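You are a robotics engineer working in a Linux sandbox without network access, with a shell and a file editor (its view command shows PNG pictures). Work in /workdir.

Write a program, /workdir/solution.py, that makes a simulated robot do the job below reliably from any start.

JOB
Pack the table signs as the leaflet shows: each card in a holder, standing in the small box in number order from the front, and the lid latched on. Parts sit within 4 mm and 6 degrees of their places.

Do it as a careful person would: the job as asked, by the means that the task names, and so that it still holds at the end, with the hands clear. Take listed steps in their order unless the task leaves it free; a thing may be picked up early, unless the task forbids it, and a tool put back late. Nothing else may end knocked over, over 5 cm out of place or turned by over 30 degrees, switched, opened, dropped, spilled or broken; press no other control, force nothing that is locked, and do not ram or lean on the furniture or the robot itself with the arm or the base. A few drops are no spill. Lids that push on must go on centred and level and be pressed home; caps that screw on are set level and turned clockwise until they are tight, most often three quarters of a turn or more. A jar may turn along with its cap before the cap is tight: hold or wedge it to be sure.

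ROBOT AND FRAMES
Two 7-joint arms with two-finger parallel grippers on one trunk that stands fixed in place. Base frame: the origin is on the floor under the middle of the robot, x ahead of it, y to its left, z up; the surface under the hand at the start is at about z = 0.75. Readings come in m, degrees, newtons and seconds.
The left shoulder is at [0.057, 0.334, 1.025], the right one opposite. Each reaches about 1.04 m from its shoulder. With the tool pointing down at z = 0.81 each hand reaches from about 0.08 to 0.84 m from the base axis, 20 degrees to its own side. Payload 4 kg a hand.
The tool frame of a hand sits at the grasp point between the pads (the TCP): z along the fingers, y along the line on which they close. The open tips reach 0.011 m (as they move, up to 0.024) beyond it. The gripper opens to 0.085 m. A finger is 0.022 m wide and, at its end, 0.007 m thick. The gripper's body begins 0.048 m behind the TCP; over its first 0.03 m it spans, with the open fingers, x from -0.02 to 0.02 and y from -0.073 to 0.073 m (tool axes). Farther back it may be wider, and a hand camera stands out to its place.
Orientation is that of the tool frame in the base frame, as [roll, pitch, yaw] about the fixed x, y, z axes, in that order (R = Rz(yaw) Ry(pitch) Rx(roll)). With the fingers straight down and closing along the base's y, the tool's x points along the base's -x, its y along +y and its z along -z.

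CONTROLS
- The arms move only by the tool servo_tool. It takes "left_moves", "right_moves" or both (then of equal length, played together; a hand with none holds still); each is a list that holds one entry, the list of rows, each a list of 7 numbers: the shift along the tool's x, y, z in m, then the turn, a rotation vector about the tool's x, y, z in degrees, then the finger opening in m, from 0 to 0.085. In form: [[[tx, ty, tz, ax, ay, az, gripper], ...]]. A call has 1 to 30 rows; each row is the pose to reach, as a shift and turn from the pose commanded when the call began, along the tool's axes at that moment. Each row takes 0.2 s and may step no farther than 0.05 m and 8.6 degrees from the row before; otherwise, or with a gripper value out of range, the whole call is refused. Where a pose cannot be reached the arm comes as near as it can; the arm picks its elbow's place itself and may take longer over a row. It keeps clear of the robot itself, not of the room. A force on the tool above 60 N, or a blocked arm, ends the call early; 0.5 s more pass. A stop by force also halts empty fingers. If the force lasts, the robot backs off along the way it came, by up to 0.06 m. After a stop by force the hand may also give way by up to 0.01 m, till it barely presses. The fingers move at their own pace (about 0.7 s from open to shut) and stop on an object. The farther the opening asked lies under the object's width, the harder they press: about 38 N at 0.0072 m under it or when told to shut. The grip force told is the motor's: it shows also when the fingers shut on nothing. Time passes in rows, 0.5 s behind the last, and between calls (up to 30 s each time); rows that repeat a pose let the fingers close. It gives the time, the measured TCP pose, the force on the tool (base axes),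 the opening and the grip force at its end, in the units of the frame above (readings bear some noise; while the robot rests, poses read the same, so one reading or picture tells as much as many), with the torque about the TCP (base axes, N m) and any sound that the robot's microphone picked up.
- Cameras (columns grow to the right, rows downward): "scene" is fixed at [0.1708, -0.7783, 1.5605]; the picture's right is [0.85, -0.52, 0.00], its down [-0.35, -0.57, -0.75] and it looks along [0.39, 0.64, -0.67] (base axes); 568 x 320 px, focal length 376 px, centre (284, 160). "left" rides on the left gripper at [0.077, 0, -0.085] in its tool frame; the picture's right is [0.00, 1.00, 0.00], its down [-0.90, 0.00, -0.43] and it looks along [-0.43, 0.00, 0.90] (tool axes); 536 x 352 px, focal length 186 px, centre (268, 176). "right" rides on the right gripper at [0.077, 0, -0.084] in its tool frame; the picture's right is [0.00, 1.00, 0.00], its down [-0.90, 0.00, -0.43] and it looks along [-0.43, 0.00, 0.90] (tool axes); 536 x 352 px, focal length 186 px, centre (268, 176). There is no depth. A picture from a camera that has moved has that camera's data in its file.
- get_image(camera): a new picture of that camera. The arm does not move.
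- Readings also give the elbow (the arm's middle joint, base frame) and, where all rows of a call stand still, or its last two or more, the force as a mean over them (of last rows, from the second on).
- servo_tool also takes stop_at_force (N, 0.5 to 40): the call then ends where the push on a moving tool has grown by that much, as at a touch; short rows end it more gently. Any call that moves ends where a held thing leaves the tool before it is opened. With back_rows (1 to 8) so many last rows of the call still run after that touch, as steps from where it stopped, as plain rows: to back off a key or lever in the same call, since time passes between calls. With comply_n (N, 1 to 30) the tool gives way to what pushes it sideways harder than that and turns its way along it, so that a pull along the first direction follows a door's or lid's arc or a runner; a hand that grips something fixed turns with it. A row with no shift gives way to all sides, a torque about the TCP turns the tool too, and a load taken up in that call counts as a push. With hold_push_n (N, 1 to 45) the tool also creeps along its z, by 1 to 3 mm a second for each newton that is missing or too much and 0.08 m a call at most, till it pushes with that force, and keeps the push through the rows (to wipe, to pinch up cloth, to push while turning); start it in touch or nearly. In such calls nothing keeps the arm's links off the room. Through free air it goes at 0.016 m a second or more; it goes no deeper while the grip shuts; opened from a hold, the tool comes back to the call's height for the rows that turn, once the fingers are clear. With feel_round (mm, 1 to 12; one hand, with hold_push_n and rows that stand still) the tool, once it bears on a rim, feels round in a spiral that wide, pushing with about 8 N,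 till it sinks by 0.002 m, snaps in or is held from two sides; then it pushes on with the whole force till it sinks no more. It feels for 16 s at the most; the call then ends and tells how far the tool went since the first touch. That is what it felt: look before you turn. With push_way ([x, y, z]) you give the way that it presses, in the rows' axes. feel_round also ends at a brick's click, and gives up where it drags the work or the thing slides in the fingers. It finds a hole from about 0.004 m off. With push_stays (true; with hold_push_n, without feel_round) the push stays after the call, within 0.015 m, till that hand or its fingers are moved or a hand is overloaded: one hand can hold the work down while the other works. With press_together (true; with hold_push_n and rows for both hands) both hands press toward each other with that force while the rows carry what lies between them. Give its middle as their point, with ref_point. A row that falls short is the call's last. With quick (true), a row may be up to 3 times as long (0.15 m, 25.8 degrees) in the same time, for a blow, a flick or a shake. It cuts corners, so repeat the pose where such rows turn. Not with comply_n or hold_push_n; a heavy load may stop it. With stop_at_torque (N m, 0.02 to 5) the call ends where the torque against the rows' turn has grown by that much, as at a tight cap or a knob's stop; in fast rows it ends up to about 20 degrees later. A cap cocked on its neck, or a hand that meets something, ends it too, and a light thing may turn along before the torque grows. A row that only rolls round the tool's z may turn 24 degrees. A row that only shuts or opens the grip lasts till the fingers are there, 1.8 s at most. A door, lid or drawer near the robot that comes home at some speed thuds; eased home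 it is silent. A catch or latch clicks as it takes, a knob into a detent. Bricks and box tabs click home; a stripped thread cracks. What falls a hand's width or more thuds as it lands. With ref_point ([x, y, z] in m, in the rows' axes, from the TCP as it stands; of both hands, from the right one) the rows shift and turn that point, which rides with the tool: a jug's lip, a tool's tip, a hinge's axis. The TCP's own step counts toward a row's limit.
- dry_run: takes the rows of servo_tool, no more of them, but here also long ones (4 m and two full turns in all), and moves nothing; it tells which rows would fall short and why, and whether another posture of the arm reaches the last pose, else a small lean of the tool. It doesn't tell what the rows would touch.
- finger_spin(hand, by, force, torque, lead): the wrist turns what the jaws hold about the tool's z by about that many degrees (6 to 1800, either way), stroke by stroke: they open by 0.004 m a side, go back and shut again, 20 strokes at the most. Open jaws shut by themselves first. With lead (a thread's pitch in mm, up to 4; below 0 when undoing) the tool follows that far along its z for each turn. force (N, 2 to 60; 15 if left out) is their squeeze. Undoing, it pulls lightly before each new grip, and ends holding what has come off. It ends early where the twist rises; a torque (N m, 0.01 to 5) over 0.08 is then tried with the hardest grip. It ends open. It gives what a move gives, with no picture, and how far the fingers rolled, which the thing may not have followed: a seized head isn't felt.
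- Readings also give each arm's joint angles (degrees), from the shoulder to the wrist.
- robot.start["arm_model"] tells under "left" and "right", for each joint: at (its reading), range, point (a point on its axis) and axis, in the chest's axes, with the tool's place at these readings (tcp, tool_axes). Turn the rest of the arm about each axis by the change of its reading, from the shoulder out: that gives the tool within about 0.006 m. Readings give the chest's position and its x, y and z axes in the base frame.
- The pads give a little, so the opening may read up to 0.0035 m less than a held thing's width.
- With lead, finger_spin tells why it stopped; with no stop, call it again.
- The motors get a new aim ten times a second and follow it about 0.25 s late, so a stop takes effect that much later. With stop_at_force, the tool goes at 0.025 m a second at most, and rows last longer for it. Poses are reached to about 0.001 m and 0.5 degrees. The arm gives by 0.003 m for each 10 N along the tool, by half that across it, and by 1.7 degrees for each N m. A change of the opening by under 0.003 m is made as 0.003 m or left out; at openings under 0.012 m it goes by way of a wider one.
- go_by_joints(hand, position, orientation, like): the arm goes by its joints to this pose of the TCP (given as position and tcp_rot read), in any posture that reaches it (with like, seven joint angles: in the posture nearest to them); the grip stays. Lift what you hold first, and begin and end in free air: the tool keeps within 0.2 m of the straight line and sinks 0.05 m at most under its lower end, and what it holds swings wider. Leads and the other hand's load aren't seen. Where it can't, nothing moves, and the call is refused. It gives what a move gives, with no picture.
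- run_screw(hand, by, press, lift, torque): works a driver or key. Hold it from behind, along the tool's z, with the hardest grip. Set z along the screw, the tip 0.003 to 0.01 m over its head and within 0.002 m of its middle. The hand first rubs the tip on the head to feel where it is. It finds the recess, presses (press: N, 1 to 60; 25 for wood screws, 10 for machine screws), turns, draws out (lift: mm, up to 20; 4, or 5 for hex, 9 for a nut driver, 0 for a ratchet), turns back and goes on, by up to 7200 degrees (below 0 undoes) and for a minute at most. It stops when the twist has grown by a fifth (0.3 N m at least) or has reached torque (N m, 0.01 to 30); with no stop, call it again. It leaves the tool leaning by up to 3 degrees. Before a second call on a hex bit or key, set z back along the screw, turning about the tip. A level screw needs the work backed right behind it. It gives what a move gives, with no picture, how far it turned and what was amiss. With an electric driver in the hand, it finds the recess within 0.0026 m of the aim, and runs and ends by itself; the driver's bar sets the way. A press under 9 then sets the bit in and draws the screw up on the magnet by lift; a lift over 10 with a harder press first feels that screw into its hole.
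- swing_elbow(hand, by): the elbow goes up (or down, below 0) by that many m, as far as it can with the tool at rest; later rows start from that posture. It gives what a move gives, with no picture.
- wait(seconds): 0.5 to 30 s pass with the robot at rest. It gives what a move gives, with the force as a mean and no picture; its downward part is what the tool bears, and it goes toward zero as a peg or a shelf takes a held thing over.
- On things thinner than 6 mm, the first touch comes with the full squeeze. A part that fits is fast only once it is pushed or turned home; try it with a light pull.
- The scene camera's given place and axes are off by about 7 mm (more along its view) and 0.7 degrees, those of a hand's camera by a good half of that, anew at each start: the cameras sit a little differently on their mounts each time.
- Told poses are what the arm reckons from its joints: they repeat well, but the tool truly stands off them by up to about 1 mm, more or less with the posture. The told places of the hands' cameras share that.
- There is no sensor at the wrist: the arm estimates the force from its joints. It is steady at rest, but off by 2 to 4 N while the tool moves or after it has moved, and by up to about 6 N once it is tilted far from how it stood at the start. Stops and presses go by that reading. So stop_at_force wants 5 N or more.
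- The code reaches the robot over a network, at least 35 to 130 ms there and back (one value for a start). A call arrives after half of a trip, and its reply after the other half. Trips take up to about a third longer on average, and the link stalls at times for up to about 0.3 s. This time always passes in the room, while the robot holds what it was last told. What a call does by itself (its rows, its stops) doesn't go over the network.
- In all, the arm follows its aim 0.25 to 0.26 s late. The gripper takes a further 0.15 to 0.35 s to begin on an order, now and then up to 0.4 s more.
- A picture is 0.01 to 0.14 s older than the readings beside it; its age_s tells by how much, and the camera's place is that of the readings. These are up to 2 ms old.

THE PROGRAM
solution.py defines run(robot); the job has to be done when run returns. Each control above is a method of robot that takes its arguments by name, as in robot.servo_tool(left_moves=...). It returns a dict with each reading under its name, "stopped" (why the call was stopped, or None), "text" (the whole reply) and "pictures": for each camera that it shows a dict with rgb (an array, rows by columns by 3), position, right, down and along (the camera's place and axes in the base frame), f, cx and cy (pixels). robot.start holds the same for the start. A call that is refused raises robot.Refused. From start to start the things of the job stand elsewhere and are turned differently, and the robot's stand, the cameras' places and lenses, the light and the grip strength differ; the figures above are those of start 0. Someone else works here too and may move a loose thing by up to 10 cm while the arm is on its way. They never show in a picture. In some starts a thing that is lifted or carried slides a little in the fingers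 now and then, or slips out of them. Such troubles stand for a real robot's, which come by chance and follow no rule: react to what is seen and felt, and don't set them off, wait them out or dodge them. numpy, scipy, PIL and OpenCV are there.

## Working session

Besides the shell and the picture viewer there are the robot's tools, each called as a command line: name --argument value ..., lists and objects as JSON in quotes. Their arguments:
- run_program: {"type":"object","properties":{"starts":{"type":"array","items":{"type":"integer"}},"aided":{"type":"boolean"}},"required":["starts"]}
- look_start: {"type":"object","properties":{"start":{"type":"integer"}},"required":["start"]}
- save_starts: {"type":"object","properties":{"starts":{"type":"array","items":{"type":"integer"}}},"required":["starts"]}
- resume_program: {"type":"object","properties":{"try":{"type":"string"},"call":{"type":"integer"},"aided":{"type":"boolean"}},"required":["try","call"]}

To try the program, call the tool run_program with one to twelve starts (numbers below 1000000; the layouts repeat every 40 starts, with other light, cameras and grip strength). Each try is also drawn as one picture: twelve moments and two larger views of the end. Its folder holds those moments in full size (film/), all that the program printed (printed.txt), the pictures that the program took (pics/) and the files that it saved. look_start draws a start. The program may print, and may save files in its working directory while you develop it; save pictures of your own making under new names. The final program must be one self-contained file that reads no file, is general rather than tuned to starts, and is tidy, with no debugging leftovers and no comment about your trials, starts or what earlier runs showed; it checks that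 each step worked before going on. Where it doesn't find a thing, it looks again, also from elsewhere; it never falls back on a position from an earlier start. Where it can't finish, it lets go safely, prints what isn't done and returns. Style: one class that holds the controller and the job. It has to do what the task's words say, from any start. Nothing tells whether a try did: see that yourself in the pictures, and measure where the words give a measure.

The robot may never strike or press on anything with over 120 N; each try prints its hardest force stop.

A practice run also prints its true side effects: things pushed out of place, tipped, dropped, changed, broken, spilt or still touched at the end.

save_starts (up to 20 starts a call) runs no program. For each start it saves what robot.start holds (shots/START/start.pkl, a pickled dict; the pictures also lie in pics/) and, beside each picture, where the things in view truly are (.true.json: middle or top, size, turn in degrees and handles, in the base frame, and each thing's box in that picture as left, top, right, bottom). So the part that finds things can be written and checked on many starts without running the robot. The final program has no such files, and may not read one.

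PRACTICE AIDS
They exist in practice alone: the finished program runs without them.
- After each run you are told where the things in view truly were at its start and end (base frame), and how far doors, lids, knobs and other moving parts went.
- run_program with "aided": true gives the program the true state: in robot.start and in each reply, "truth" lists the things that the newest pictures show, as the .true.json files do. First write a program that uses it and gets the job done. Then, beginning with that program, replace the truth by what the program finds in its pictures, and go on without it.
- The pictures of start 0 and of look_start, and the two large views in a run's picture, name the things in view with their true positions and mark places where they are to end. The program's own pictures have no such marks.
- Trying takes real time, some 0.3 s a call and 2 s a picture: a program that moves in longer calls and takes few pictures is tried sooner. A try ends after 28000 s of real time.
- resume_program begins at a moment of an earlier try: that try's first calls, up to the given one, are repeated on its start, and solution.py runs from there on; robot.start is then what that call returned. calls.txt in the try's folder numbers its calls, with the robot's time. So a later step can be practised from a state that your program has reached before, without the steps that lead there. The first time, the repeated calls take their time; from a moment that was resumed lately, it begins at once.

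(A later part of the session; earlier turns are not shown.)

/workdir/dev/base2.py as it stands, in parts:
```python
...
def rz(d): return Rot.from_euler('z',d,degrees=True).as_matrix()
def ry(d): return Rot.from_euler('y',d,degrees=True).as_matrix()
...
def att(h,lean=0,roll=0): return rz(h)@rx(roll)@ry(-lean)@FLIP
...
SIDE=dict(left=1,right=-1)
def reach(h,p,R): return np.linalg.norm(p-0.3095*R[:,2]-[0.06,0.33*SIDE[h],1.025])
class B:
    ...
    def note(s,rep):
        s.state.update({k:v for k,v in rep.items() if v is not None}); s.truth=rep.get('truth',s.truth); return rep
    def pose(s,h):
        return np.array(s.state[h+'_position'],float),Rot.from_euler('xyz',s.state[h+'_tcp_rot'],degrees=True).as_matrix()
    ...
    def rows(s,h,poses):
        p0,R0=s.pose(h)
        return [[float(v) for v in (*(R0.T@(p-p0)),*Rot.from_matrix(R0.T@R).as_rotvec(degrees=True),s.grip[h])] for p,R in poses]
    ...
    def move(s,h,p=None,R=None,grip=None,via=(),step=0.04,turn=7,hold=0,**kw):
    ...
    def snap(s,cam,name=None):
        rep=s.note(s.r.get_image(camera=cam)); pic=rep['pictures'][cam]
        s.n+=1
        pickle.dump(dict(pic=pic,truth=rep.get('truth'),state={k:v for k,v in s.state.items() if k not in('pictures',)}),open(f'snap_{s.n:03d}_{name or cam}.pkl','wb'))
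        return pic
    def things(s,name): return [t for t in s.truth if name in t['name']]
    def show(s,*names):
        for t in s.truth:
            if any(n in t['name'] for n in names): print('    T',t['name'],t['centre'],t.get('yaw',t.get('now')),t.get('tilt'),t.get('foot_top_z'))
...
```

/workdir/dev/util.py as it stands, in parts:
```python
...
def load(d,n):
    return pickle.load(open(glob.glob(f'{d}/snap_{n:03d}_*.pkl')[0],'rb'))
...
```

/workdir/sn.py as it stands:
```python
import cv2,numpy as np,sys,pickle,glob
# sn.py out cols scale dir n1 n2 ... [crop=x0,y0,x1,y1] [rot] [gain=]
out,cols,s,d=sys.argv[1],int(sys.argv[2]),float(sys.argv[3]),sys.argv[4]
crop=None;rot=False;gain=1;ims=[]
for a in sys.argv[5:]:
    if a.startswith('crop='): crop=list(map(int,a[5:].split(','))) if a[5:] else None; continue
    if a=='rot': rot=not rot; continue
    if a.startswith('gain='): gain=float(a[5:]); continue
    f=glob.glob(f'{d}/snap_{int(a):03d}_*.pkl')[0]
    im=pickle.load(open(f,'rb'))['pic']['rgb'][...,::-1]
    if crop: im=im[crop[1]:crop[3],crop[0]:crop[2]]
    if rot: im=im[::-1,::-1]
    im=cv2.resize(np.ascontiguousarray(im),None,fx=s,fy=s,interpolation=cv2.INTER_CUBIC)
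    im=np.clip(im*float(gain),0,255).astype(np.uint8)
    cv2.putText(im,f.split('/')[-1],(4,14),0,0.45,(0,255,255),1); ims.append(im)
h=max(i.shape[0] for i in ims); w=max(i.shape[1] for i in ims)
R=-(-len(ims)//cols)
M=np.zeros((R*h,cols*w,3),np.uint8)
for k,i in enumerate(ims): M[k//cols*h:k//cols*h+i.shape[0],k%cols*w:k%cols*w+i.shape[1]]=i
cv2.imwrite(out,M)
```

View /workdir/v/a.png

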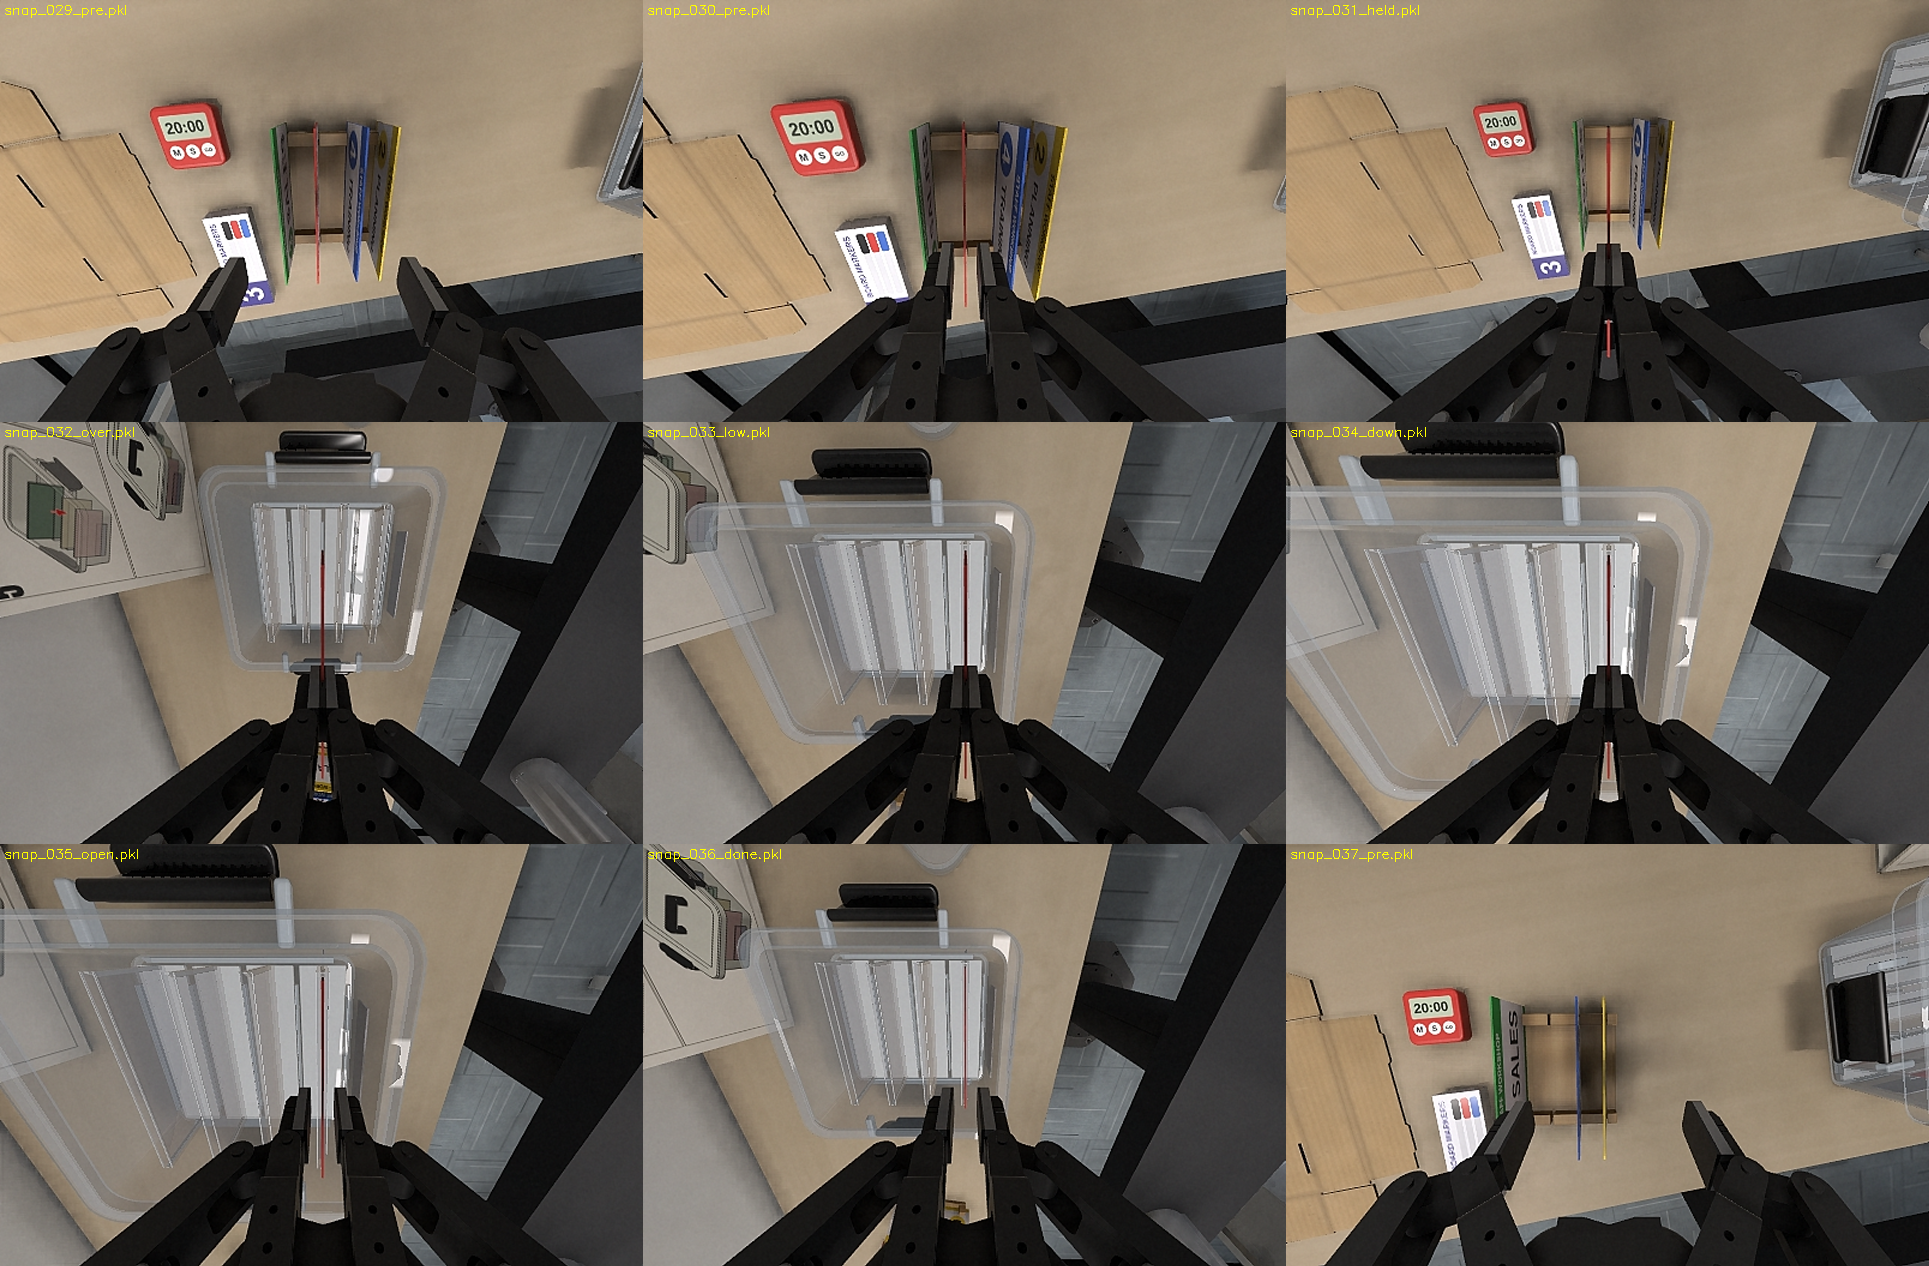

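View /workdir/v/b.png

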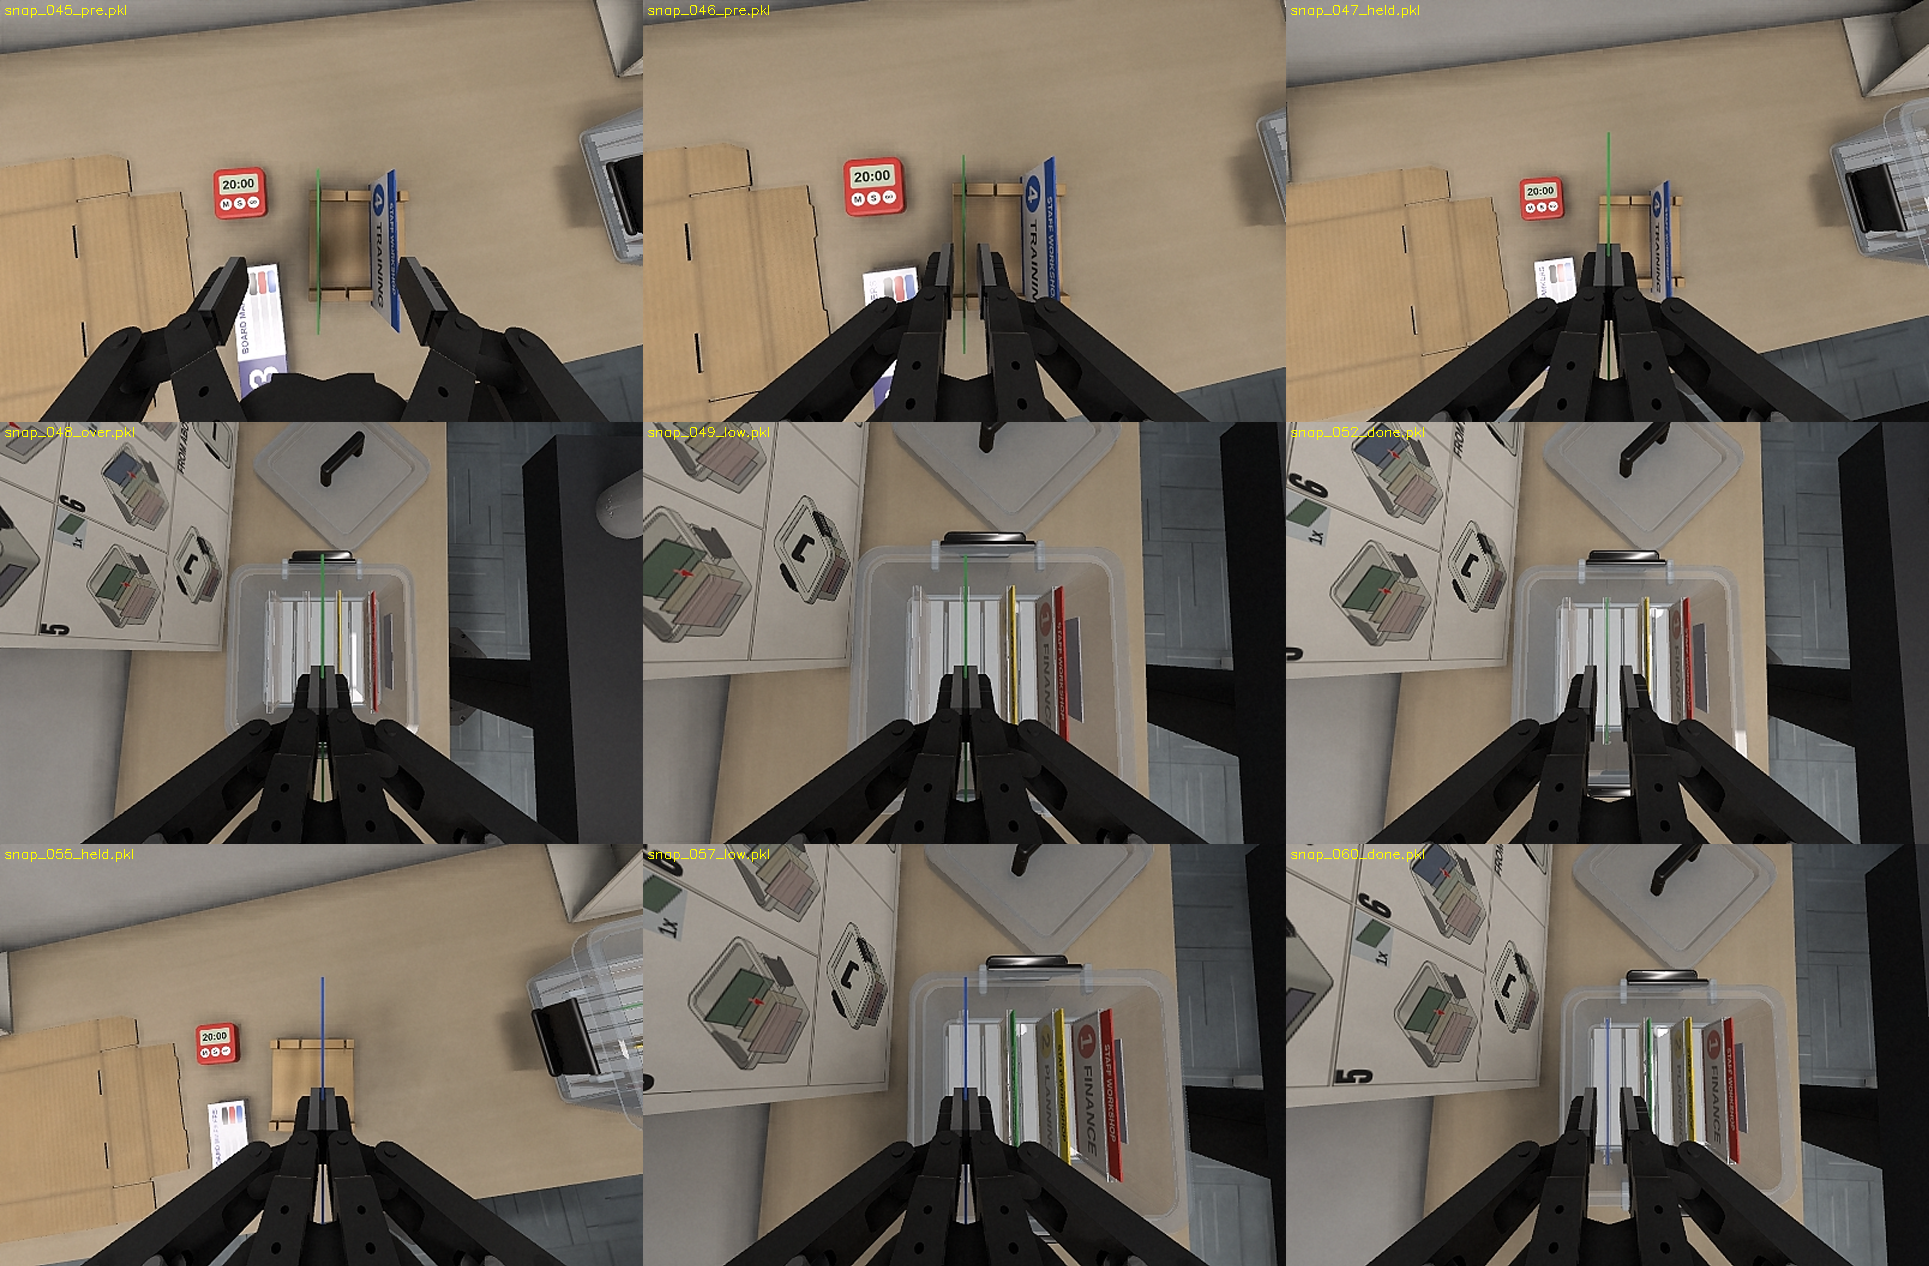

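```bash
cd /workdir; cat > dev/layouts.py <<'E'
import json,pickle,os,numpy as np
def layouts():
    L={}
    for s in range(40):
        T={}
        for c in ('scene','right','left'):
            for t in json.load(open(f'/workdir/shots/{s}/pics/000_{c}.true.json'))['things']:
                T[(t['name'],tuple(t['centre']))]=t
        L[s]=list(T.values())
    return L
def get(T,n): return [t for t in T if n in t['name']]
if __name__=='__main__':
    for s,T in layouts().items():
        f=lambda n:' '.join('(%.2f %.2f %4.0f)'%(*t['centre'][:2],t['yaw']) for t in sorted([t for t in get(T,n) if 'yaw' in t],key=lambda t:t['centre'][0]))
        print(f'{s:2d} B',f('small clear'),'L',f('lid'),'R',f('rack'),'H',f('holder'),'P',f('leaflet'))
E
python3 dev/layouts.py; python3 - <<'E'
import pickle,pprint
d=pickle.load(open('/workdir/shots/0/start.pkl','rb'))
pprint.pprint(d['arm_model'],width=200,compact=True)
E
```

```text
 0 B (0.54 -0.09  -88) L (0.52 -0.38   48) R (0.54 0.31  -10) H (0.41 0.14  -90) (0.51 0.14  -88) (0.58 0.13  -93) (0.70 0.14  -62) P (0.76 -0.29  -90)
 1 B (0.68 -0.17  -94) L (0.66 -0.46    3) R (0.62 0.22    7) H (0.55 0.06  -83) (0.62 0.07  -93) (0.70 0.05  -97) (0.85 -0.01  -95) P 
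 2 B (0.56 -0.10 -107) L (0.55 -0.41  -50) R (0.51 0.30    5) H (0.45 0.13  -84) (0.53 0.14  -89) (0.61 0.13  -86) (0.75 0.12  -86) P 
 3 B (0.61 -0.13  -92) L (0.65 -0.44  175) R (0.70 0.26   -7) H (0.51 0.16   91) (0.58 0.08  -91) (0.66 0.10  -85) (0.81 0.06  -73) P 
 4 B (0.53 -0.19  -93) L (0.49 -0.47 -114) R (0.56 0.22  -10) H (0.42 0.06  -80) (0.49 0.06  -89) (0.56 0.04  -94) (0.68 0.02  -91) P 
 5 B (0.56 -0.04  -91) L (0.59 -0.34   91) R (0.64 0.35    9) H (0.47 0.17  -90) (0.54 0.17  -95) (0.61 0.18  -88) (0.77 0.14 -106) P (0.80 -0.23  -92)
 6 B (0.57 -0.18  -90) L (0.56 -0.45 -176) R  H (0.46 0.04  -92) (0.54 0.05  -83) (0.62 0.04  -85) (0.81 -0.00  -64) P 
 7 B (0.61 -0.19  -81) L (0.64 -0.47  -72) R (0.66 0.22   -7) H (0.52 0.04  -84) (0.60 0.03  -88) (0.68 0.05  -86) (0.82 -0.00  -88) P 
 8 B (0.55 -0.19 -102) L (0.57 -0.48  -90) R (0.58 0.20    9) H (0.45 0.08  -89) (0.55 0.03  -90) (0.61 0.03  -92) (0.78 -0.05 -116) P (0.80 -0.39  -92)
 9 B (0.57 -0.22  -82) L (0.57 -0.49  -72) R (0.68 0.21  -15) H (0.46 0.03  -84) (0.54 0.03 -103) (0.62 0.02  -95) (0.79 -0.02  -82) P 
10 B (0.64 -0.21  -96) L (0.62 -0.47   91) R (0.59 0.20    3) H (0.49 0.04  -87) (0.59 0.03  -88) (0.68 0.04  -83) (0.78 0.07 -104) P 
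11 B (0.67 -0.10  -82) L (0.69 -0.40   18) R (0.66 0.32    6) H (0.54 0.17  -93) (0.64 0.12 -102) (0.71 0.16  -87) (0.90 0.06  -61) P 
12 B (0.60 -0.08  -88) L (0.62 -0.38  168) R (0.56 0.32   -5) H (0.52 0.16 -100) (0.59 0.14  -94) (0.66 0.13  -80) (0.85 0.09 -120) P 
13 B (0.64 -0.22  -98) L (0.59 -0.50   91) R  H (0.49 0.04  -86) (0.59 0.00  -93) (0.68 -0.00  -85) (0.83 0.02  -61) P 
14 B (0.68 -0.11  -87) L (0.66 -0.43  -95) R (0.68 0.30   -3) H (0.54 0.15  -89) (0.64 0.10  -92) (0.70 0.13  -94) (0.89 0.09  -64) P 
15 B (0.64 -0.09  -95) L (0.63 -0.37  -77) R (0.56 0.33   -4) H (0.51 0.16  -77) (0.60 0.16  -92) (0.68 0.16  -95) (0.83 0.09 -105) P 
16 B (0.68 -0.27  -93) L (0.68 -0.54 -178) R (0.69 0.16  -20) H (0.54 0.02  -92) (0.63 -0.03   74) (0.72 -0.04 -100) (0.89 -0.03 -106) P 
17 B (0.57 -0.17  -75) L (0.59 -0.46  -84) R  H (0.48 0.14  -84) (0.54 0.09  -90) (0.61 0.08  -91) (0.69 0.07 -109) P 
18 B (0.61 -0.10 -105) L (0.62 -0.39  112) R (0.75 0.30  -11) H (0.52 0.15  -76) (0.60 0.15  -86) (0.68 0.13  -95) (0.81 0.08  -70) P 
19 B (0.70 -0.03  -90) L (0.70 -0.32   11) R (0.65 0.36   15) H (0.60 0.18   77) (0.69 0.20  -97) (0.78 0.23  -97) (0.95 0.12  -66) P 
20 B (0.67 -0.18  -89) L (0.65 -0.50 -128) R  H (0.55 0.10  115) (0.65 0.05  -95) (0.72 0.03  -98) (0.92 -0.06  -86) P 
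21 B (0.66 -0.20  -97) L (0.65 -0.48   -9) R  H (0.55 0.03  -86) (0.62 0.03   99) (0.71 0.03 -100) (0.83 0.03  -70) P 
22 B (0.70 -0.25  -91) L (0.66 -0.54   20) R  H (0.55 0.03  -98) (0.65 -0.04   94) (0.73 -0.04   90) (0.88 -0.12  -95) P 
23 B (0.57 -0.04  -89) L (0.59 -0.29  -94) R (0.64 0.37    8) H (0.47 0.17  -87) (0.55 0.17  -91) (0.61 0.20  -90) (0.70 0.19  -59) P (0.80 -0.18  -92)
24 B (0.66 -0.17  -88) L (0.67 -0.47   37) R  H (0.56 0.04  -74) (0.65 0.04  -81) (0.73 0.04  -87) (0.81 0.04  -85) P 
25 B (0.60 -0.18  -78) L (0.61 -0.46 -105) R (0.56 0.21    0) H (0.52 0.04  -86) (0.60 0.05  -92) (0.68 0.06  -90) (0.79 -0.02  -82) P 
26 B (0.59 -0.18  -94) L (0.62 -0.50   76) R (0.67 0.22   -9) H (0.52 0.04  -91) (0.59 0.06 -105) (0.68 0.04  -86) (0.84 -0.06  -62) P 
27 B (0.58 -0.20  -89) L (0.56 -0.47   72) R  H (0.47 0.01  -97) (0.54 0.05 -100) (0.63 0.04  -89) (0.72 0.03  -74) P 
28 B (0.62 -0.17  -97) L (0.60 -0.43 -179) R (0.65 0.25  -13) H (0.49 0.06  -90) (0.60 0.06  -84) (0.67 0.06  -95) (0.85 0.04  -78) P (0.84 -0.36  -91)
29 B (0.53 -0.09  -90) L (0.51 -0.34   77) R (0.48 0.30  -14) H (0.43 0.12  -86) (0.49 0.12  -87) (0.57 0.12  -82) (0.67 0.11  -85) P (0.76 -0.28  -90)
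30 B (0.59 -0.23  -88) L (0.56 -0.50  -19) R (0.61 0.17    0) H (0.46 0.01  -69) (0.55 0.01  -90) (0.61 -0.01  -90) (0.69 -0.01  105) P (0.81 -0.40  -91)
31 B (0.58 -0.13  -87) L (0.58 -0.42 -119) R (0.56 0.31  -10) H (0.47 0.14  -82) (0.53 0.09  -90) (0.60 0.14  -84) (0.74 0.08  -26) P (0.81 -0.29  -90)
32 B (0.56 -0.04  -86) L (0.58 -0.31  173) R (0.54 0.36  -21) H (0.48 0.19  -99) (0.55 0.19  -91) (0.62 0.18  -93) (0.77 0.12  -65) P 
33 B (0.61 -0.22  -93) L (0.61 -0.53 -156) R (0.67 0.21  -12) H (0.52 0.07  -95) (0.60 0.01  -86) (0.68 0.02  -92) (0.78 -0.01  105) P (0.85 -0.36  -92)
34 B (0.54 -0.09  -88) L (0.51 -0.38  -13) R (0.52 0.32    9) H (0.39 0.06  -88) (0.48 0.12  -73) (0.56 0.15  -86) (0.67 0.16 -114) P (0.75 -0.28  -87)
35 B (0.59 -0.18  -92) L (0.56 -0.44  104) R (0.66 0.26  -14) H (0.47 0.08  -98) (0.55 0.10  -85) (0.62 0.09  -93) (0.75 0.01 -103) P 
36 B (0.61 -0.12  -92) L (0.61 -0.41  -71) R (0.58 0.26  -21) H (0.52 0.09  -86) (0.59 0.09  -95) (0.67 0.09  -93) (0.84 0.06  -74) P 
37 B (0.56 -0.12  -87) L (0.56 -0.39   92) R  H (0.44 0.15  -92) (0.52 0.12 -106) (0.62 0.14  -99) (0.81 0.01  -99) P 
38 B (0.51 -0.16  -86) L (0.51 -0.43 -178) R (0.61 0.27  -11) H (0.40 0.06  -92) (0.47 0.10  -86) (0.55 0.06   98) (0.70 0.02 -125) P (0.75 -0.35  -94)
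39 B (0.55 -0.15  -76) L (0.55 -0.45  -84) R (0.62 0.26    1) H (0.47 0.09 -103) (0.54 0.09  -90) (0.62 0.09 -103) (0.76 -0.02  -71) P (0.80 -0.35  -89)
{'left': {'at': [-40.31, 32.88, -76.16, 76.32, 31.98, 94.08, 149.15],
          'axis': [[0.0, 0.0, -1.0], [-0.647, 0.7625, 0.0], [0.4139, 0.3512, 0.8398], [0.467, 0.71, -0.5271], [0.8571, -0.5101, 0.0724], [0.5113, 0.8594, 0.0013], [0.0017, 0.0005, -1.0]],
          'point': [[0.06, 0.33, -0.1284], [0.0565, 0.3341, 0.0], [0.1395, 0.4128, 0.1767], [0.2236, 0.4822, 0.3567], [0.3993, 0.3714, 0.3752], [0.49, 0.3172, 0.3829], [0.4902, 0.3171, 0.2154]],
          'range': [[-175.0, 175.0], [-126.0, 126.0], [-175.0, 175.0], [2.0, 145.0], [-175.0, 175.0], [-117.0, 117.0], [-175.0, 175.0]],
          'slides': [False, False, False, False, False, False, False],
          'tcp': [0.4904, 0.3172, 0.0734],
          'tool_axes': [[-1.0, -0.0016, -0.0017], [-0.0016, 1.0, 0.0005], [0.0017, 0.0005, -1.0]]},
 'right': {'at': [0.31, 20.63, -38.22, 84.59, 12.73, 79.2, 140.94],
           'axis': [[0.0, 0.0, 1.0], [-0.0055, 1.0, 0.0], [-0.3523, -0.0019, -0.9359], [-0.5833, 0.7825, 0.218], [-0.7618, -0.6201, 0.1874], [-0.631, 0.7757, 0.0015], [0.001, -0.0011, 1.0]],
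           'point': [[0.06, -0.33, -0.1284], [0.06, -0.3354, 0.0], [0.1342, -0.3413, 0.1969], [0.2046, -0.336, 0.3952], [0.3597, -0.2017, 0.3575], [0.4403, -0.1359, 0.3376], [0.44, -0.1356, 0.1702]],
           'range': [[-175.0, 175.0], [-126.0, 126.0], [-175.0, 175.0], [2.0, 145.0], [-175.0, 175.0], [-117.0, 117.0], [-175.0, 175.0]],
           'slides': [False, False, False, False, False, False, False],
           'tcp': [0.4398, -0.1354, 0.0281],
           'tool_axes': [[-1.0, -0.0013, 0.001], [-0.0013, 1.0, 0.0011], [-0.001, 0.0011, -1.0]]}}
```

```bash
cd /workdir/dev; cat > reach1.py <<'E'
from layouts import *
exec(open('base2.py').read().split('class B')[0])
L=layouts()
LIM=0.726
for s,T in L.items():
    box=get(T,'small clear')[0]; c=np.array(box['centre']);c[2]=0;yaw=box['yaw']+90;Z=rz(yaw)
    out=[]
    for bay in (-0.0615,-0.0205,0.0205,0.0615):
        for lean,off in [(0,0),(10,0),(20,0),(30,0),(35,0),(40,0),(45,0),(45,.02),(50,.03),(55,.04),(60,.05),(65,.055),(70,0.06),(99,0)]:
            R=att(yaw-90,lean); p=c+Z@[bay,off,0.86-0.018]-0.024*R[:,2]
            if reach('left',p,R)<LIM and reach('left',p+[0,0,0.06],R)<LIM: break
        out.append(f'{lean:2d}')
    o2=[]
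    for h in SIDE:
      for bay in (-0.0615,-0.0205,0.0205,0.0615):
        for lean in (0,5,10,15,20,25,30,99):
            roll={-0.0615:10,0.0615:-10}.get(bay,0)
            R=Z@ry(roll)@att(-90*SIDE[h],lean); p=c+Z@[bay,0,0.816-0.018]+[np.sin(np.radians(roll))*0.045,0,0]-0.024*R[:,2]
            if reach(h,p,R)<LIM and reach(h,p+[0,0,0.10],R)<LIM: break
        o2.append(f'{lean:2d}')
      o2.append('|')
    o3=[]
    for t in sorted(get(T,'holder'),key=lambda t:t['centre'][0]):
        r=[]
        for h in SIDE:
            hd=-90*SIDE[h];hy=(t['yaw']-hd+90)%180-90+hd
            for roll in list(range(0,46,3))+[99]:
                R=att(hy,25,roll*SIDE[h]);p=np.array([*t['centre'][:2],0.794])-0.024*R[:,2]
                if reach(h,p,R)<LIM and reach(h,p-0.04*R[:,2],R)<LIM: break
            r.append(f'{roll:2d}')
        o3.append('/'.join(r))
    print(f'{s:2d} cardsL',*out,' holder place L|R',*o2,' pick roll L/R',*o3)
E
python3 reach1.py
```

```text
 0 cardsL  0  0  0  0  holder place L|R  0  0  0  0 |  0  0  0  0 |  pick roll L/R  0/ 0  0/ 0  0/ 0  0/15
 1 cardsL 20 30 40 60  holder place L|R 30 25 99 99 |  0  0  0  0 |  pick roll L/R  0/ 0  0/ 0  0/ 0 21/15
 2 cardsL  0  0  0 10  holder place L|R  0  0  0  0 |  0  0  0  0 |  pick roll L/R  0/ 0  0/ 0  0/ 0  0/ 9
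 3 cardsL  0 10 20 30  holder place L|R 10  5 15  5 |  0  0  0  0 |  pick roll L/R  0/ 0  0/ 0  0/ 0  3/24
 4 cardsL  0  0 10 20  holder place L|R  5  0  5  0 |  0  0  0  0 |  pick roll L/R  0/ 0  0/ 0  0/ 0  0/ 0
 5 cardsL  0  0  0  0  holder place L|R  0  0  0  0 |  0  0  0  0 |  pick roll L/R  0/ 0  0/ 0  0/ 0  6/ 9
 6 cardsL  0 10 20 20  holder place L|R 10  5 15 10 |  0  0  0  0 |  pick roll L/R  0/ 0  0/ 0  0/ 0  0/24
 7 cardsL 10 20 20 30  holder place L|R 15 15 20 15 |  0  0  0  0 |  pick roll L/R  0/ 0  0/ 0  0/ 0 12/15
 8 cardsL  0  0 20 30  holder place L|R  5  0 10  5 |  0  0  0  0 |  pick roll L/R  0/ 0  0/ 0  0/ 0 21/ 0
 9 cardsL 10 10 20 30  holder place L|R 15 10 15 15 |  0  0  0  0 |  pick roll L/R  0/ 0  0/ 0  0/ 0  3/ 9
10 cardsL 20 30 35 50  holder place L|R 30 25 99 30 |  0  0  0  0 |  pick roll L/R  0/ 0  0/ 0  0/ 0  9/ 6
11 cardsL 10 10 20 30  holder place L|R 15 10 20 15 |  0  0  0  0 |  pick roll L/R  0/ 0  0/ 0  0/ 6 18/99
12 cardsL  0  0 10 10  holder place L|R  0  0  0  0 |  0  0  0  0 |  pick roll L/R  0/ 0  0/ 0  0/ 0 33/21
13 cardsL 20 30 45 60  holder place L|R 99 30 99 99 |  0  0  0  0 |  pick roll L/R  0/ 0  0/ 0  0/ 0  3/30
14 cardsL 10 20 30 40  holder place L|R 20 15 25 20 |  0  0  0  0 |  pick roll L/R  0/ 0  0/ 0  0/ 0 12/45
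15 cardsL  0 10 20 35  holder place L|R 10  5 15 10 |  0  0  0  0 |  pick roll L/R  0/ 0  0/ 0  0/ 0 18/18
16 cardsL 35 45 55 99  holder place L|R 99 99 99 99 |  0  0  0  0 |  pick roll L/R  0/ 0  0/ 0  0/ 0 36/21
17 cardsL  0 10 10 20  holder place L|R  5  5 10  5 |  0  0  0  0 |  pick roll L/R  0/ 0  0/ 0  0/ 0  0/ 0
18 cardsL  0  0 10 35  holder place L|R  5  0 10  0 |  0  0  0  0 |  pick roll L/R  0/ 0  0/ 0  0/ 0  0/24
19 cardsL  0 10 30 45  holder place L|R 15 10 25 15 |  5  0 15  5 |  pick roll L/R  0/ 0  0/ 3  6/24 27/99
20 cardsL 20 30 35 45  holder place L|R 30 25 99 30 |  0  0  0  0 |  pick roll L/R  0/ 0  0/ 0  0/ 0 36/30
21 cardsL 20 30 45 99  holder place L|R 99 30 99 99 |  0  0  0  0 |  pick roll L/R  0/ 0  0/ 0  0/ 0  6/27
22 cardsL 35 45 55 99  holder place L|R 99 99 99 99 |  0  0  0  0 |  pick roll L/R  0/ 0  0/ 0  0/ 0 36/18
23 cardsL  0  0  0  0  holder place L|R  0  0  0  0 |  0  0  0  0 |  pick roll L/R  0/ 0  0/ 0  0/ 0  0/21
24 cardsL 20 20 30 45  holder place L|R 25 20 30 25 |  0  0  0  0 |  pick roll L/R  0/ 0  0/ 0  0/ 0  9/15
25 cardsL 10 10 20 20  holder place L|R 15 10 15 10 |  0  0  0  0 |  pick roll L/R  0/ 0  0/ 0  0/ 0  6/ 9
26 cardsL 10 10 20 30  holder place L|R 15 10 20 15 |  0  0  0  0 |  pick roll L/R  0/ 0  0/ 0  0/ 0 12/30
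27 cardsL 10 10 20 30  holder place L|R 15 10 20 15 |  0  0  0  0 |  pick roll L/R  0/ 0  0/ 0  0/ 0  0/ 6
28 cardsL 10 20 30 40  holder place L|R 20 15 25 20 |  0  0  0  0 |  pick roll L/R  0/ 0  0/ 0  0/ 0 12/27
29 cardsL  0  0  0  0  holder place L|R  0  0  0  0 |  0  0  0  0 |  pick roll L/R  0/ 0  0/ 0  0/ 0  0/ 0
30 cardsL 10 20 30 35  holder place L|R 20 15 25 20 |  0  0  0  0 |  pick roll L/R  0/ 0  0/ 0  0/ 0  0/ 0
31 cardsL  0  0 10 20  holder place L|R  0  0  5  0 |  0  0  0  0 |  pick roll L/R  0/ 0  0/ 0  0/ 0  0/99
32 cardsL  0  0  0  0  holder place L|R  0  0  0  0 |  0  0  0  0 |  pick roll L/R  0/ 0  0/ 0  0/ 0  0/21
33 cardsL 10 20 30 40  holder place L|R 25 20 30 25 |  0  0  0  0 |  pick roll L/R  0/ 0  0/ 0  0/ 0  0/12
34 cardsL  0  0  0  0  holder place L|R  0  0  0  0 |  0  0  0  0 |  pick roll L/R  0/ 0  0/ 0  0/ 0  0/ 0
35 cardsL  0 10 20 30  holder place L|R 10 10 15 10 |  0  0  0  0 |  pick roll L/R  0/ 0  0/ 0  0/ 0  6/ 0
36 cardsL  0 10 20 30  holder place L|R 10  5 15  5 |  0  0  0  0 |  pick roll L/R  0/ 0  0/ 0  0/ 0  9/30
37 cardsL  0  0  0 10  holder place L|R  0  0  0  0 |  0  0  0  0 |  pick roll L/R  0/ 0  0/ 0  0/ 0 15/ 9
38 cardsL  0  0  0 10  holder place L|R  0  0  0  0 |  0  0  0  0 |  pick roll L/R  0/ 0  0/ 0  0/ 0  6/ 0
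39 cardsL  0  0 10 10  holder place L|R  0  0  5  0 |  0  0  0  0 |  pick roll L/R  0/ 0  0/ 0  0/ 0  0/12
```

```bash
cd /workdir; cat > dev/e11.py <<'E'
def run(robot):
    b=B(robot)
    b.move('left',(0.45,0.3,1.05),att(-60,20),grip=0)
    b.snap('scene')
    bx=b.things('small clear')[0]
    c=np.array(bx['centre']);c[2]=0; yaw=bx['yaw']+90; Z=rz(yaw)
    W=lambda x,y,z:c+Z@np.array([x,y,z])
    LAM=55
    def at(h,y,z):
        s=SIDE[h]; R=att(yaw-s*90,LAM)
        return W(0,s*y/1000,0.75+z/1000)-R@[0.011,0,0.024],R
    def tip(h):
        p,R=b.pose(h); q=Z.T@(p+R@[0.011,0,0.024]-c); return np.array([abs(q[1])*1000,(q[2]-0.75)*1000])
    def go(h,pts,**kw):
        rep=b.note(robot.servo_tool(**{h+'_moves':[b.rows(h,[at(h,*q) for q in pts])]},**kw))
        for l in rep['text'].split('\n'):
            if not l.startswith(('time_s','left_','right_','chest','truth','left joints','right joints')) and l.strip(): print('   >>',l[:300])
        bx=b.things('small clear')[0]
        t=tip(h)
        print(h[0],np.round(t,1),np.round(pts[-1],1),'th',b.things(h+' latch')[0]['now'],b.state[h+'_force'],bx['centre'],bx['yaw'],bx['tilt'],np.round(b.state[h+'_joint angles']))
        return rep
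    u=np.array([np.sin(np.radians(LAM)),np.cos(np.radians(LAM))]);up=np.array([-u[1],u[0]])
    def C(th,s,pre):
        t=np.radians(th); d=np.array([np.sin(t),np.cos(t)]); n=np.array([-np.cos(t),np.sin(t)])
        Bc=np.array([107.5,74])+27.5*d-4*n; Hc=Bc+17*n
        lift=min(0,(Hc-Bc)@up)
        return Bc-s*u+(lift-2.5+pre)*up
    for h,pre in (('left',2.5),('right',2.5)):
        b.move(h,*at(h,190,130),grip=0)
        b.move(h,*at(h,150,50))
        go(h,[(140,44),(130,38),(120,34),C(158,7,-4),C(158,7,-4)])
        b.snap(h)
        go(h,[C(158,7,0)]); go(h,[C(158,7,pre)])
        for th in range(150,60,-10): go(h,[C(th+5,7,pre),C(th,7,pre)])
        q=C(70,7,pre)
        go(h,[q+(10,-3),q+(30,0),q+(50,30)]); b.snap(h)
    b.show('holder','card','lid')
E
cat dev/base2.py dev/e11.py > solution.py
```

```text
(no output)
```

resume_program --try "008_start0" --call 162 --aided true

```text
start 0: the program ran to its end; ended at 234 s after 36 calls; force stops 0; side effects: none; picture: runs/020_start0/film.png
truly, at the start (base frame, m): small clear box middle [0.541, -0.086, 0.797], turned -88.0 degrees; lid with the black handle middle [0.522, -0.376, 0.769], turned 48.0 degrees; acrylic sign holder middle [0.411, 0.137, 0.781], turned -90.0 degrees; red table card middle [0.538, 0.329, 0.791], turned -10.0 degrees; acrylic sign holder middle [0.51, 0.138, 0.781], turned -88.0 degrees; yellow table card middle [0.528, 0.27, 0.791], turned -10.0 degrees; acrylic sign holder middle [0.58, 0.132, 0.781], turned -93.0 degrees; green table card middle [0.543, 0.359, 0.791], turned -10.0 degrees; acrylic sign holder middle [0.701, 0.138, 0.781], turned -62.0 degrees; blue table card middle [0.532, 0.296, 0.791], turned -10.0 degrees; right latch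 of the small box middle [0.545, -0.2, 0.81], turned to 158.0 degrees (shut 0.0, open 158.0); left latch of the small box middle [0.537, 0.027, 0.81], turned to 158.0 degrees (shut 0.0, open 158.0); card rack middle [0.535, 0.312, 0.76], turned -10.0 degrees; marker pack middle [0.465, 0.435, 0.759], turned -3.0 degrees; red timer middle [0.615, 0.435, 0.759], turned -95.0 degrees; table sign leaflet middle [0.759, -0.29, 0.895], turned -90.0 degrees
truly, at the end (base frame, m): small clear box middle [0.541, -0.088, 0.797], turned -88.0 degrees; lid with the black handle middle [0.522, -0.376, 0.769], turned 48.0 degrees; acrylic sign holder middle [0.603, -0.085, 0.785], turned -88.0 degrees; red table card middle [0.48, -0.091, 0.793], turned -88.0 degrees; acrylic sign holder middle [0.48, -0.09, 0.785], turned -88.0 degrees; yellow table card middle [0.52, -0.09, 0.793], turned -87.0 degrees; acrylic sign holder middle [0.561, -0.087, 0.785], turned -88.0 degrees; green table card middle [0.561, -0.087, 0.793], turned -88.0 degrees; acrylic sign holder middle [0.52, -0.089, 0.785], turned -88.0 degrees; blue table card middle [0.602, -0.085, 0.793], turned -88.0 degrees; right latch of the small box middle [0.546, -0.208, 0.833], turned to 54.9 degrees (shut 0.0, open 158.0); left latch of the small box middle [0.536, 0.034, 0.831], turned to 64.4 degrees (shut 0.0, open 158.0); table sign leaflet middle [0.759, -0.29, 0.895], turned -90.0 degrees; card rack middle [0.535, 0.312, 0.76], turned -10.0 degrees; marker pack middle [0.465, 0.435, 0.759], turned -3.0 degrees; brown kit box inner wall middle [0.54, 0.531, 0.751], turned to -0.0 degrees (shut 90.0, open 0.0)
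truly, parts that move: right latch of the small box turns from 0 (shut) to 158 (open) degrees: 158 at the start, 54.9 to 158 on the way, 54.9 at the end; left latch of the small box turns from 0 (shut) to 158 (open) degrees: 158 at the start, 64.4 to 158 on the way, 64.4 at the end; brown kit box inner wall turns from 90 (shut) to 0 (open) degrees: -0 at the start, -0 to -0 on the way, -0 at the end
[-42, 57, -33, 84, -25, 68, 124] t 218.1
mv right [ 0.5461 -0.2615  0.8042] [92.1 54.9  0.2] err [-1.   0.4 -0.6] 0.3 F [-0.9, 0.2, 1.2] gap 0.0 gf 26.8 j [-39, 64, -33, 88, -25, 57, 128] t 219.2
r [115.4  35.6] [114.3  34.5] th 157.6 [-1.4, -0.4, 0.1] [0.541, -0.09, 0.797] -88.0 0 [-37.  66. -34.  90. -27.  52. 128.]
r [113.3  36.7] [112.   37.8] th 158.0 [-1.6, -2.7, -0.1] [0.541, -0.09, 0.798] -88.0 0 [-37.  65. -34.  90. -27.  51. 128.]
r [110.7  39.9] [110.6  39.9] th 158.0 [-2.6, -3.6, -2.1] [0.541, -0.088, 0.799] -88.0 1 [-37.  65. -35.  91. -27.  51. 128.]
r [112.3  43.8] [112.9  43. ] th 152.1 [-2.2, -1.9, -1.8] [0.541, -0.088, 0.8] -88.0 2 [-37.  65. -35.  91. -27.  52. 128.]
r [115.6  45.6] [116.4  46.3] th 143.4 [-1.0, -0.3, -1.9] [0.541, -0.088, 0.799] -88.0 1 [-37.  64. -34.  91. -27.  52. 127.]
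r [120.  50.] [120.3  49.2] th 132.7 [-2.4, 0.1, -1.6] [0.541, -0.087, 0.8] -88.0 2 [-38.  64. -35.  90. -26.  53. 128.]
r [124.4  52.3] [123.6  52.8] th 122.5 [-1.3, 0.3, -1.9] [0.542, -0.088, 0.799] -88.0 1 [-38.  64. -34.  90. -26.  54. 127.]
r [126.1  57.1] [126.2  56.8] th 115.3 [-1.0, -0.7, -1.6] [0.541, -0.087, 0.8] -88.0 2 [-38.  63. -35.  90. -26.  54. 127.]
r [128.2  61.1] [128.2  61.3] th 106.6 [-1.5, -0.4, -1.4] [0.541, -0.087, 0.8] -88.0 2 [-38.  63. -35.  89. -26.  56. 127.]
r [129.3  65.3] [129.3  66. ] th 68.1 [-0.8, 0.7, 1.1] [0.541, -0.088, 0.797] -88.0 0 [-38.  62. -35.  90. -26.  55. 126.]
r [128.3  71.5] [129.5  70.8] th 62.0 [-1.0, -0.4, -0.2] [0.541, -0.088, 0.798] -88.0 0 [-38.  62. -35.  90. -26.  55. 126.]
r [128.8  75.8] [129.   75.6] th 54.9 [-1.3, 0.2, -0.7] [0.541, -0.088, 0.797] -88.0 0 [-38.  62. -35.  89. -26.  57. 126.]
r [179.8 106.3] [179.  105.6] th 54.9 [-1.3, 1.1, 0.0] [0.541, -0.088, 0.797] -88.0 0 [-42.  59. -34.  86. -24.  64. 124.]
    T lid with the black handle [0.522, -0.376, 0.769] 48.0 0 [0.75, 0.788]
    T acrylic sign holder [0.603, -0.085, 0.785] -88.0 0 [0.754, 0.816]
    T red table card [0.48, -0.091, 0.793] -88.0 0 [0.758, 0.828]
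    T acrylic sign holder [0.48, -0.09, 0.785] -88.0 0 [0.754, 0.816]
    T yellow table card [0.52, -0.09, 0.793] -87.0 0 [0.758, 0.828]
    T acrylic sign holder [0.561, -0.087, 0.785] -88.0 0 [0.754, 0.816]
    T green table card [0.561, -0.087, 0.793] -88.0 0 [0.758, 0.828]
    T acrylic sign holder [0.52, -0.089, 0.785] -88.0 0 [0.754, 0.816]
    T blue table card [0.602, -0.085, 0.793] -88.0 0 [0.758, 0.828]
    T card rack [0.535, 0.312, 0.76] -10.0 0 [0.75, 0.77]
```

```bash
cd /workdir; head -30 runs/020_start0/printed.txt; python3 sn.py v/a.png 2 1.6 runs/020_start0 2 3 4 5
```

```text
mv left [0.4495 0.3016 1.0488] [-60.   20.4  -0.1] err [-0.5  1.6 -1.2] 0.4 F [1.7, -4.9, -3.1] gap 0.0 gf 30.9 j [-24, 7, -14, 103, -19, 65, 77] t 198.2
mv left [0.5335 0.1282 0.8837] [-88.2  54.9   0.1] err [ 0.  -1.6 -1.1] 0.3 F [2.4, -6.4, -3.8] gap 0.0 gf 30.2 j [-26, 50, -32, 101, -46, 46, 129] t 200.2
mv left [0.5349 0.0907 0.8044] [-87.8  55.1  -0.1] err [ 0.   0.8 -0.4] 0.2 F [3.4, -5.5, -2.6] gap 0.0 gf 30.2 j [-23, 60, -33, 102, -50, 36, 137] t 201.4
l [113.9  34.3] [114.3  34.5] th 157.7 [3.1, -5.8, -3.1] [0.541, -0.086, 0.797] -88.0 0 [-19.  64. -35. 101. -52.  31. 138.]
l [112.4  38. ] [112.   37.8] th 157.5 [0.6, -6.4, -2.3] [0.541, -0.086, 0.798] -88.0 0 [-19.  63. -35. 101. -52.  32. 137.]
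l [111.1  39.8] [110.6  39.9] th 158.0 [2.8, -3.7, -5.4] [0.541, -0.087, 0.798] -88.0 0 [-19.  63. -35. 101. -52.  32. 137.]
l [112.6  42.7] [112.9  43. ] th 153.1 [2.7, -4.0, -5.8] [0.541, -0.088, 0.799] -88.0 1 [-19.  62. -35. 101. -52.  32. 136.]
l [116.8  46.2] [116.4  46.3] th 142.2 [1.7, -4.2, -4.1] [0.541, -0.087, 0.798] -88.0 1 [-20.  62. -35. 102. -52.  32. 136.]
l [119.7  49.1] [120.3  49.2] th 135.0 [2.6, -4.5, -5.0] [0.541, -0.088, 0.799] -88.0 1 [-20.  61. -34. 101. -51.  33. 136.]
l [123.9  53. ] [123.6  52.8] th 124.1 [2.2, -5.3, -6.9] [0.542, -0.088, 0.799] -88.0 1 [-20.  61. -34. 101. -51.  34. 135.]
l [125.9  57.1] [126.2  56.8] th 116.2 [3.0, -2.1, -5.1] [0.541, -0.089, 0.799] -88.0 1 [-21.  60. -35. 102. -52.  33. 136.]
l [128.8  61. ] [128.2  61.3] th 104.5 [3.7, -3.7, -5.6] [0.542, -0.089, 0.799] -88.0 1 [-20.  59. -34. 101. -50.  35. 134.]
l [129.   65.9] [129.3  66. ] th 93.5 [1.7, -3.0, -5.1] [0.541, -0.091, 0.799] -88.0 1 [-21.  59. -34. 102. -51.  35. 134.]
l [128.5  71.9] [129.5  70.8] th 68.1 [1.9, -6.8, -3.4] [0.541, -0.09, 0.797] -88.0 0 [-21.  58. -34. 102. -50.  36. 134.]
l [129.1  74.8] [129.   75.6] th 64.7 [2.9, -5.3, -5.7] [0.541, -0.09, 0.798] -88.0 0 [-21.  58. -34. 102. -50.  36. 133.]
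l [179.5 106.3] [179.  105.6] th 64.4 [2.0, -5.2, -2.6] [0.541, -0.09, 0.797] -88.0 0 [-26.  53. -32. 102. -46.  43. 131.]
mv right [ 0.5495 -0.3018  0.8843] [92.1 55.1 -0.2] err [ 1.   0.  -0.5] 0.2 F [-1.2, 0.6, 0.2] gap 0.0 gf 27.7 j [-42, 57, -33, 84, -25, 68, 124] t 218.1
mv right [ 0.5461 -0.2615  0.8042] [92.1 54.9  0.2] err [-1.   0.4 -0.6] 0.3 F [-0.9, 0.2, 1.2] gap 0.0 gf 26.8 j [-39, 64, -33, 88, -25, 57, 128] t 219.2
r [115.4  35.6] [114.3  34.5] th 157.6 [-1.4, -0.4, 0.1] [0.541, -0.09, 0.797] -88.0 0 [-37.  66. -34.  90. -27.  52. 128.]
r [113.3  36.7] [112.   37.8] th 158.0 [-1.6, -2.7, -0.1] [0.541, -0.09, 0.798] -88.0 0 [-37.  65. -34.  90. -27.  51. 128.]
r [110.7  39.9] [110.6  39.9] th 158.0 [-2.6, -3.6, -2.1] [0.541, -0.088, 0.799] -88.0 1 [-37.  65. -35.  91. -27.  51. 128.]
r [112.3  43.8] [112.9  43. ] th 152.1 [-2.2, -1.9, -1.8] [0.541, -0.088, 0.8] -88.0 2 [-37.  65. -35.  91. -27.  52. 128.]
r [115.6  45.6] [116.4  46.3] th 143.4 [-1.0, -0.3, -1.9] [0.541, -0.088, 0.799] -88.0 1 [-37.  64. -34.  91. -27.  52. 127.]
r [120.  50.] [120.3  49.2] th 132.7 [-2.4, 0.1, -1.6] [0.541, -0.087, 0.8] -88.0 2 [-38.  64. -35.  90. -26.  53. 128.]
r [124.4  52.3] [123.6  52.8] th 122.5 [-1.3, 0.3, -1.9] [0.542, -0.088, 0.799] -88.0 1 [-38.  64. -34.  90. -26.  54. 127.]
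r [126.1  57.1] [126.2  56.8] th 115.3 [-1.0, -0.7, -1.6] [0.541, -0.087, 0.8] -88.0 2 [-38.  63. -35.  90. -26.  54. 127.]
r [128.2  61.1] [128.2  61.3] th 106.6 [-1.5, -0.4, -1.4] [0.541, -0.087, 0.8] -88.0 2 [-38.  63. -35.  89. -26.  56. 127.]
r [129.3  65.3] [129.3  66. ] th 68.1 [-0.8, 0.7, 1.1] [0.541, -0.088, 0.797] -88.0 0 [-38.  62. -35.  90. -26.  55. 126.]
r [128.3  71.5] [129.5  70.8] th 62.0 [-1.0, -0.4, -0.2] [0.541, -0.088, 0.798] -88.0 0 [-38.  62. -35.  90. -26.  55. 126.]
r [128.8  75.8] [129.   75.6] th 54.9 [-1.3, 0.2, -0.7] [0.541, -0.088, 0.797] -88.0 0 [-38.  62. -35.  89. -26.  57. 126.]
```

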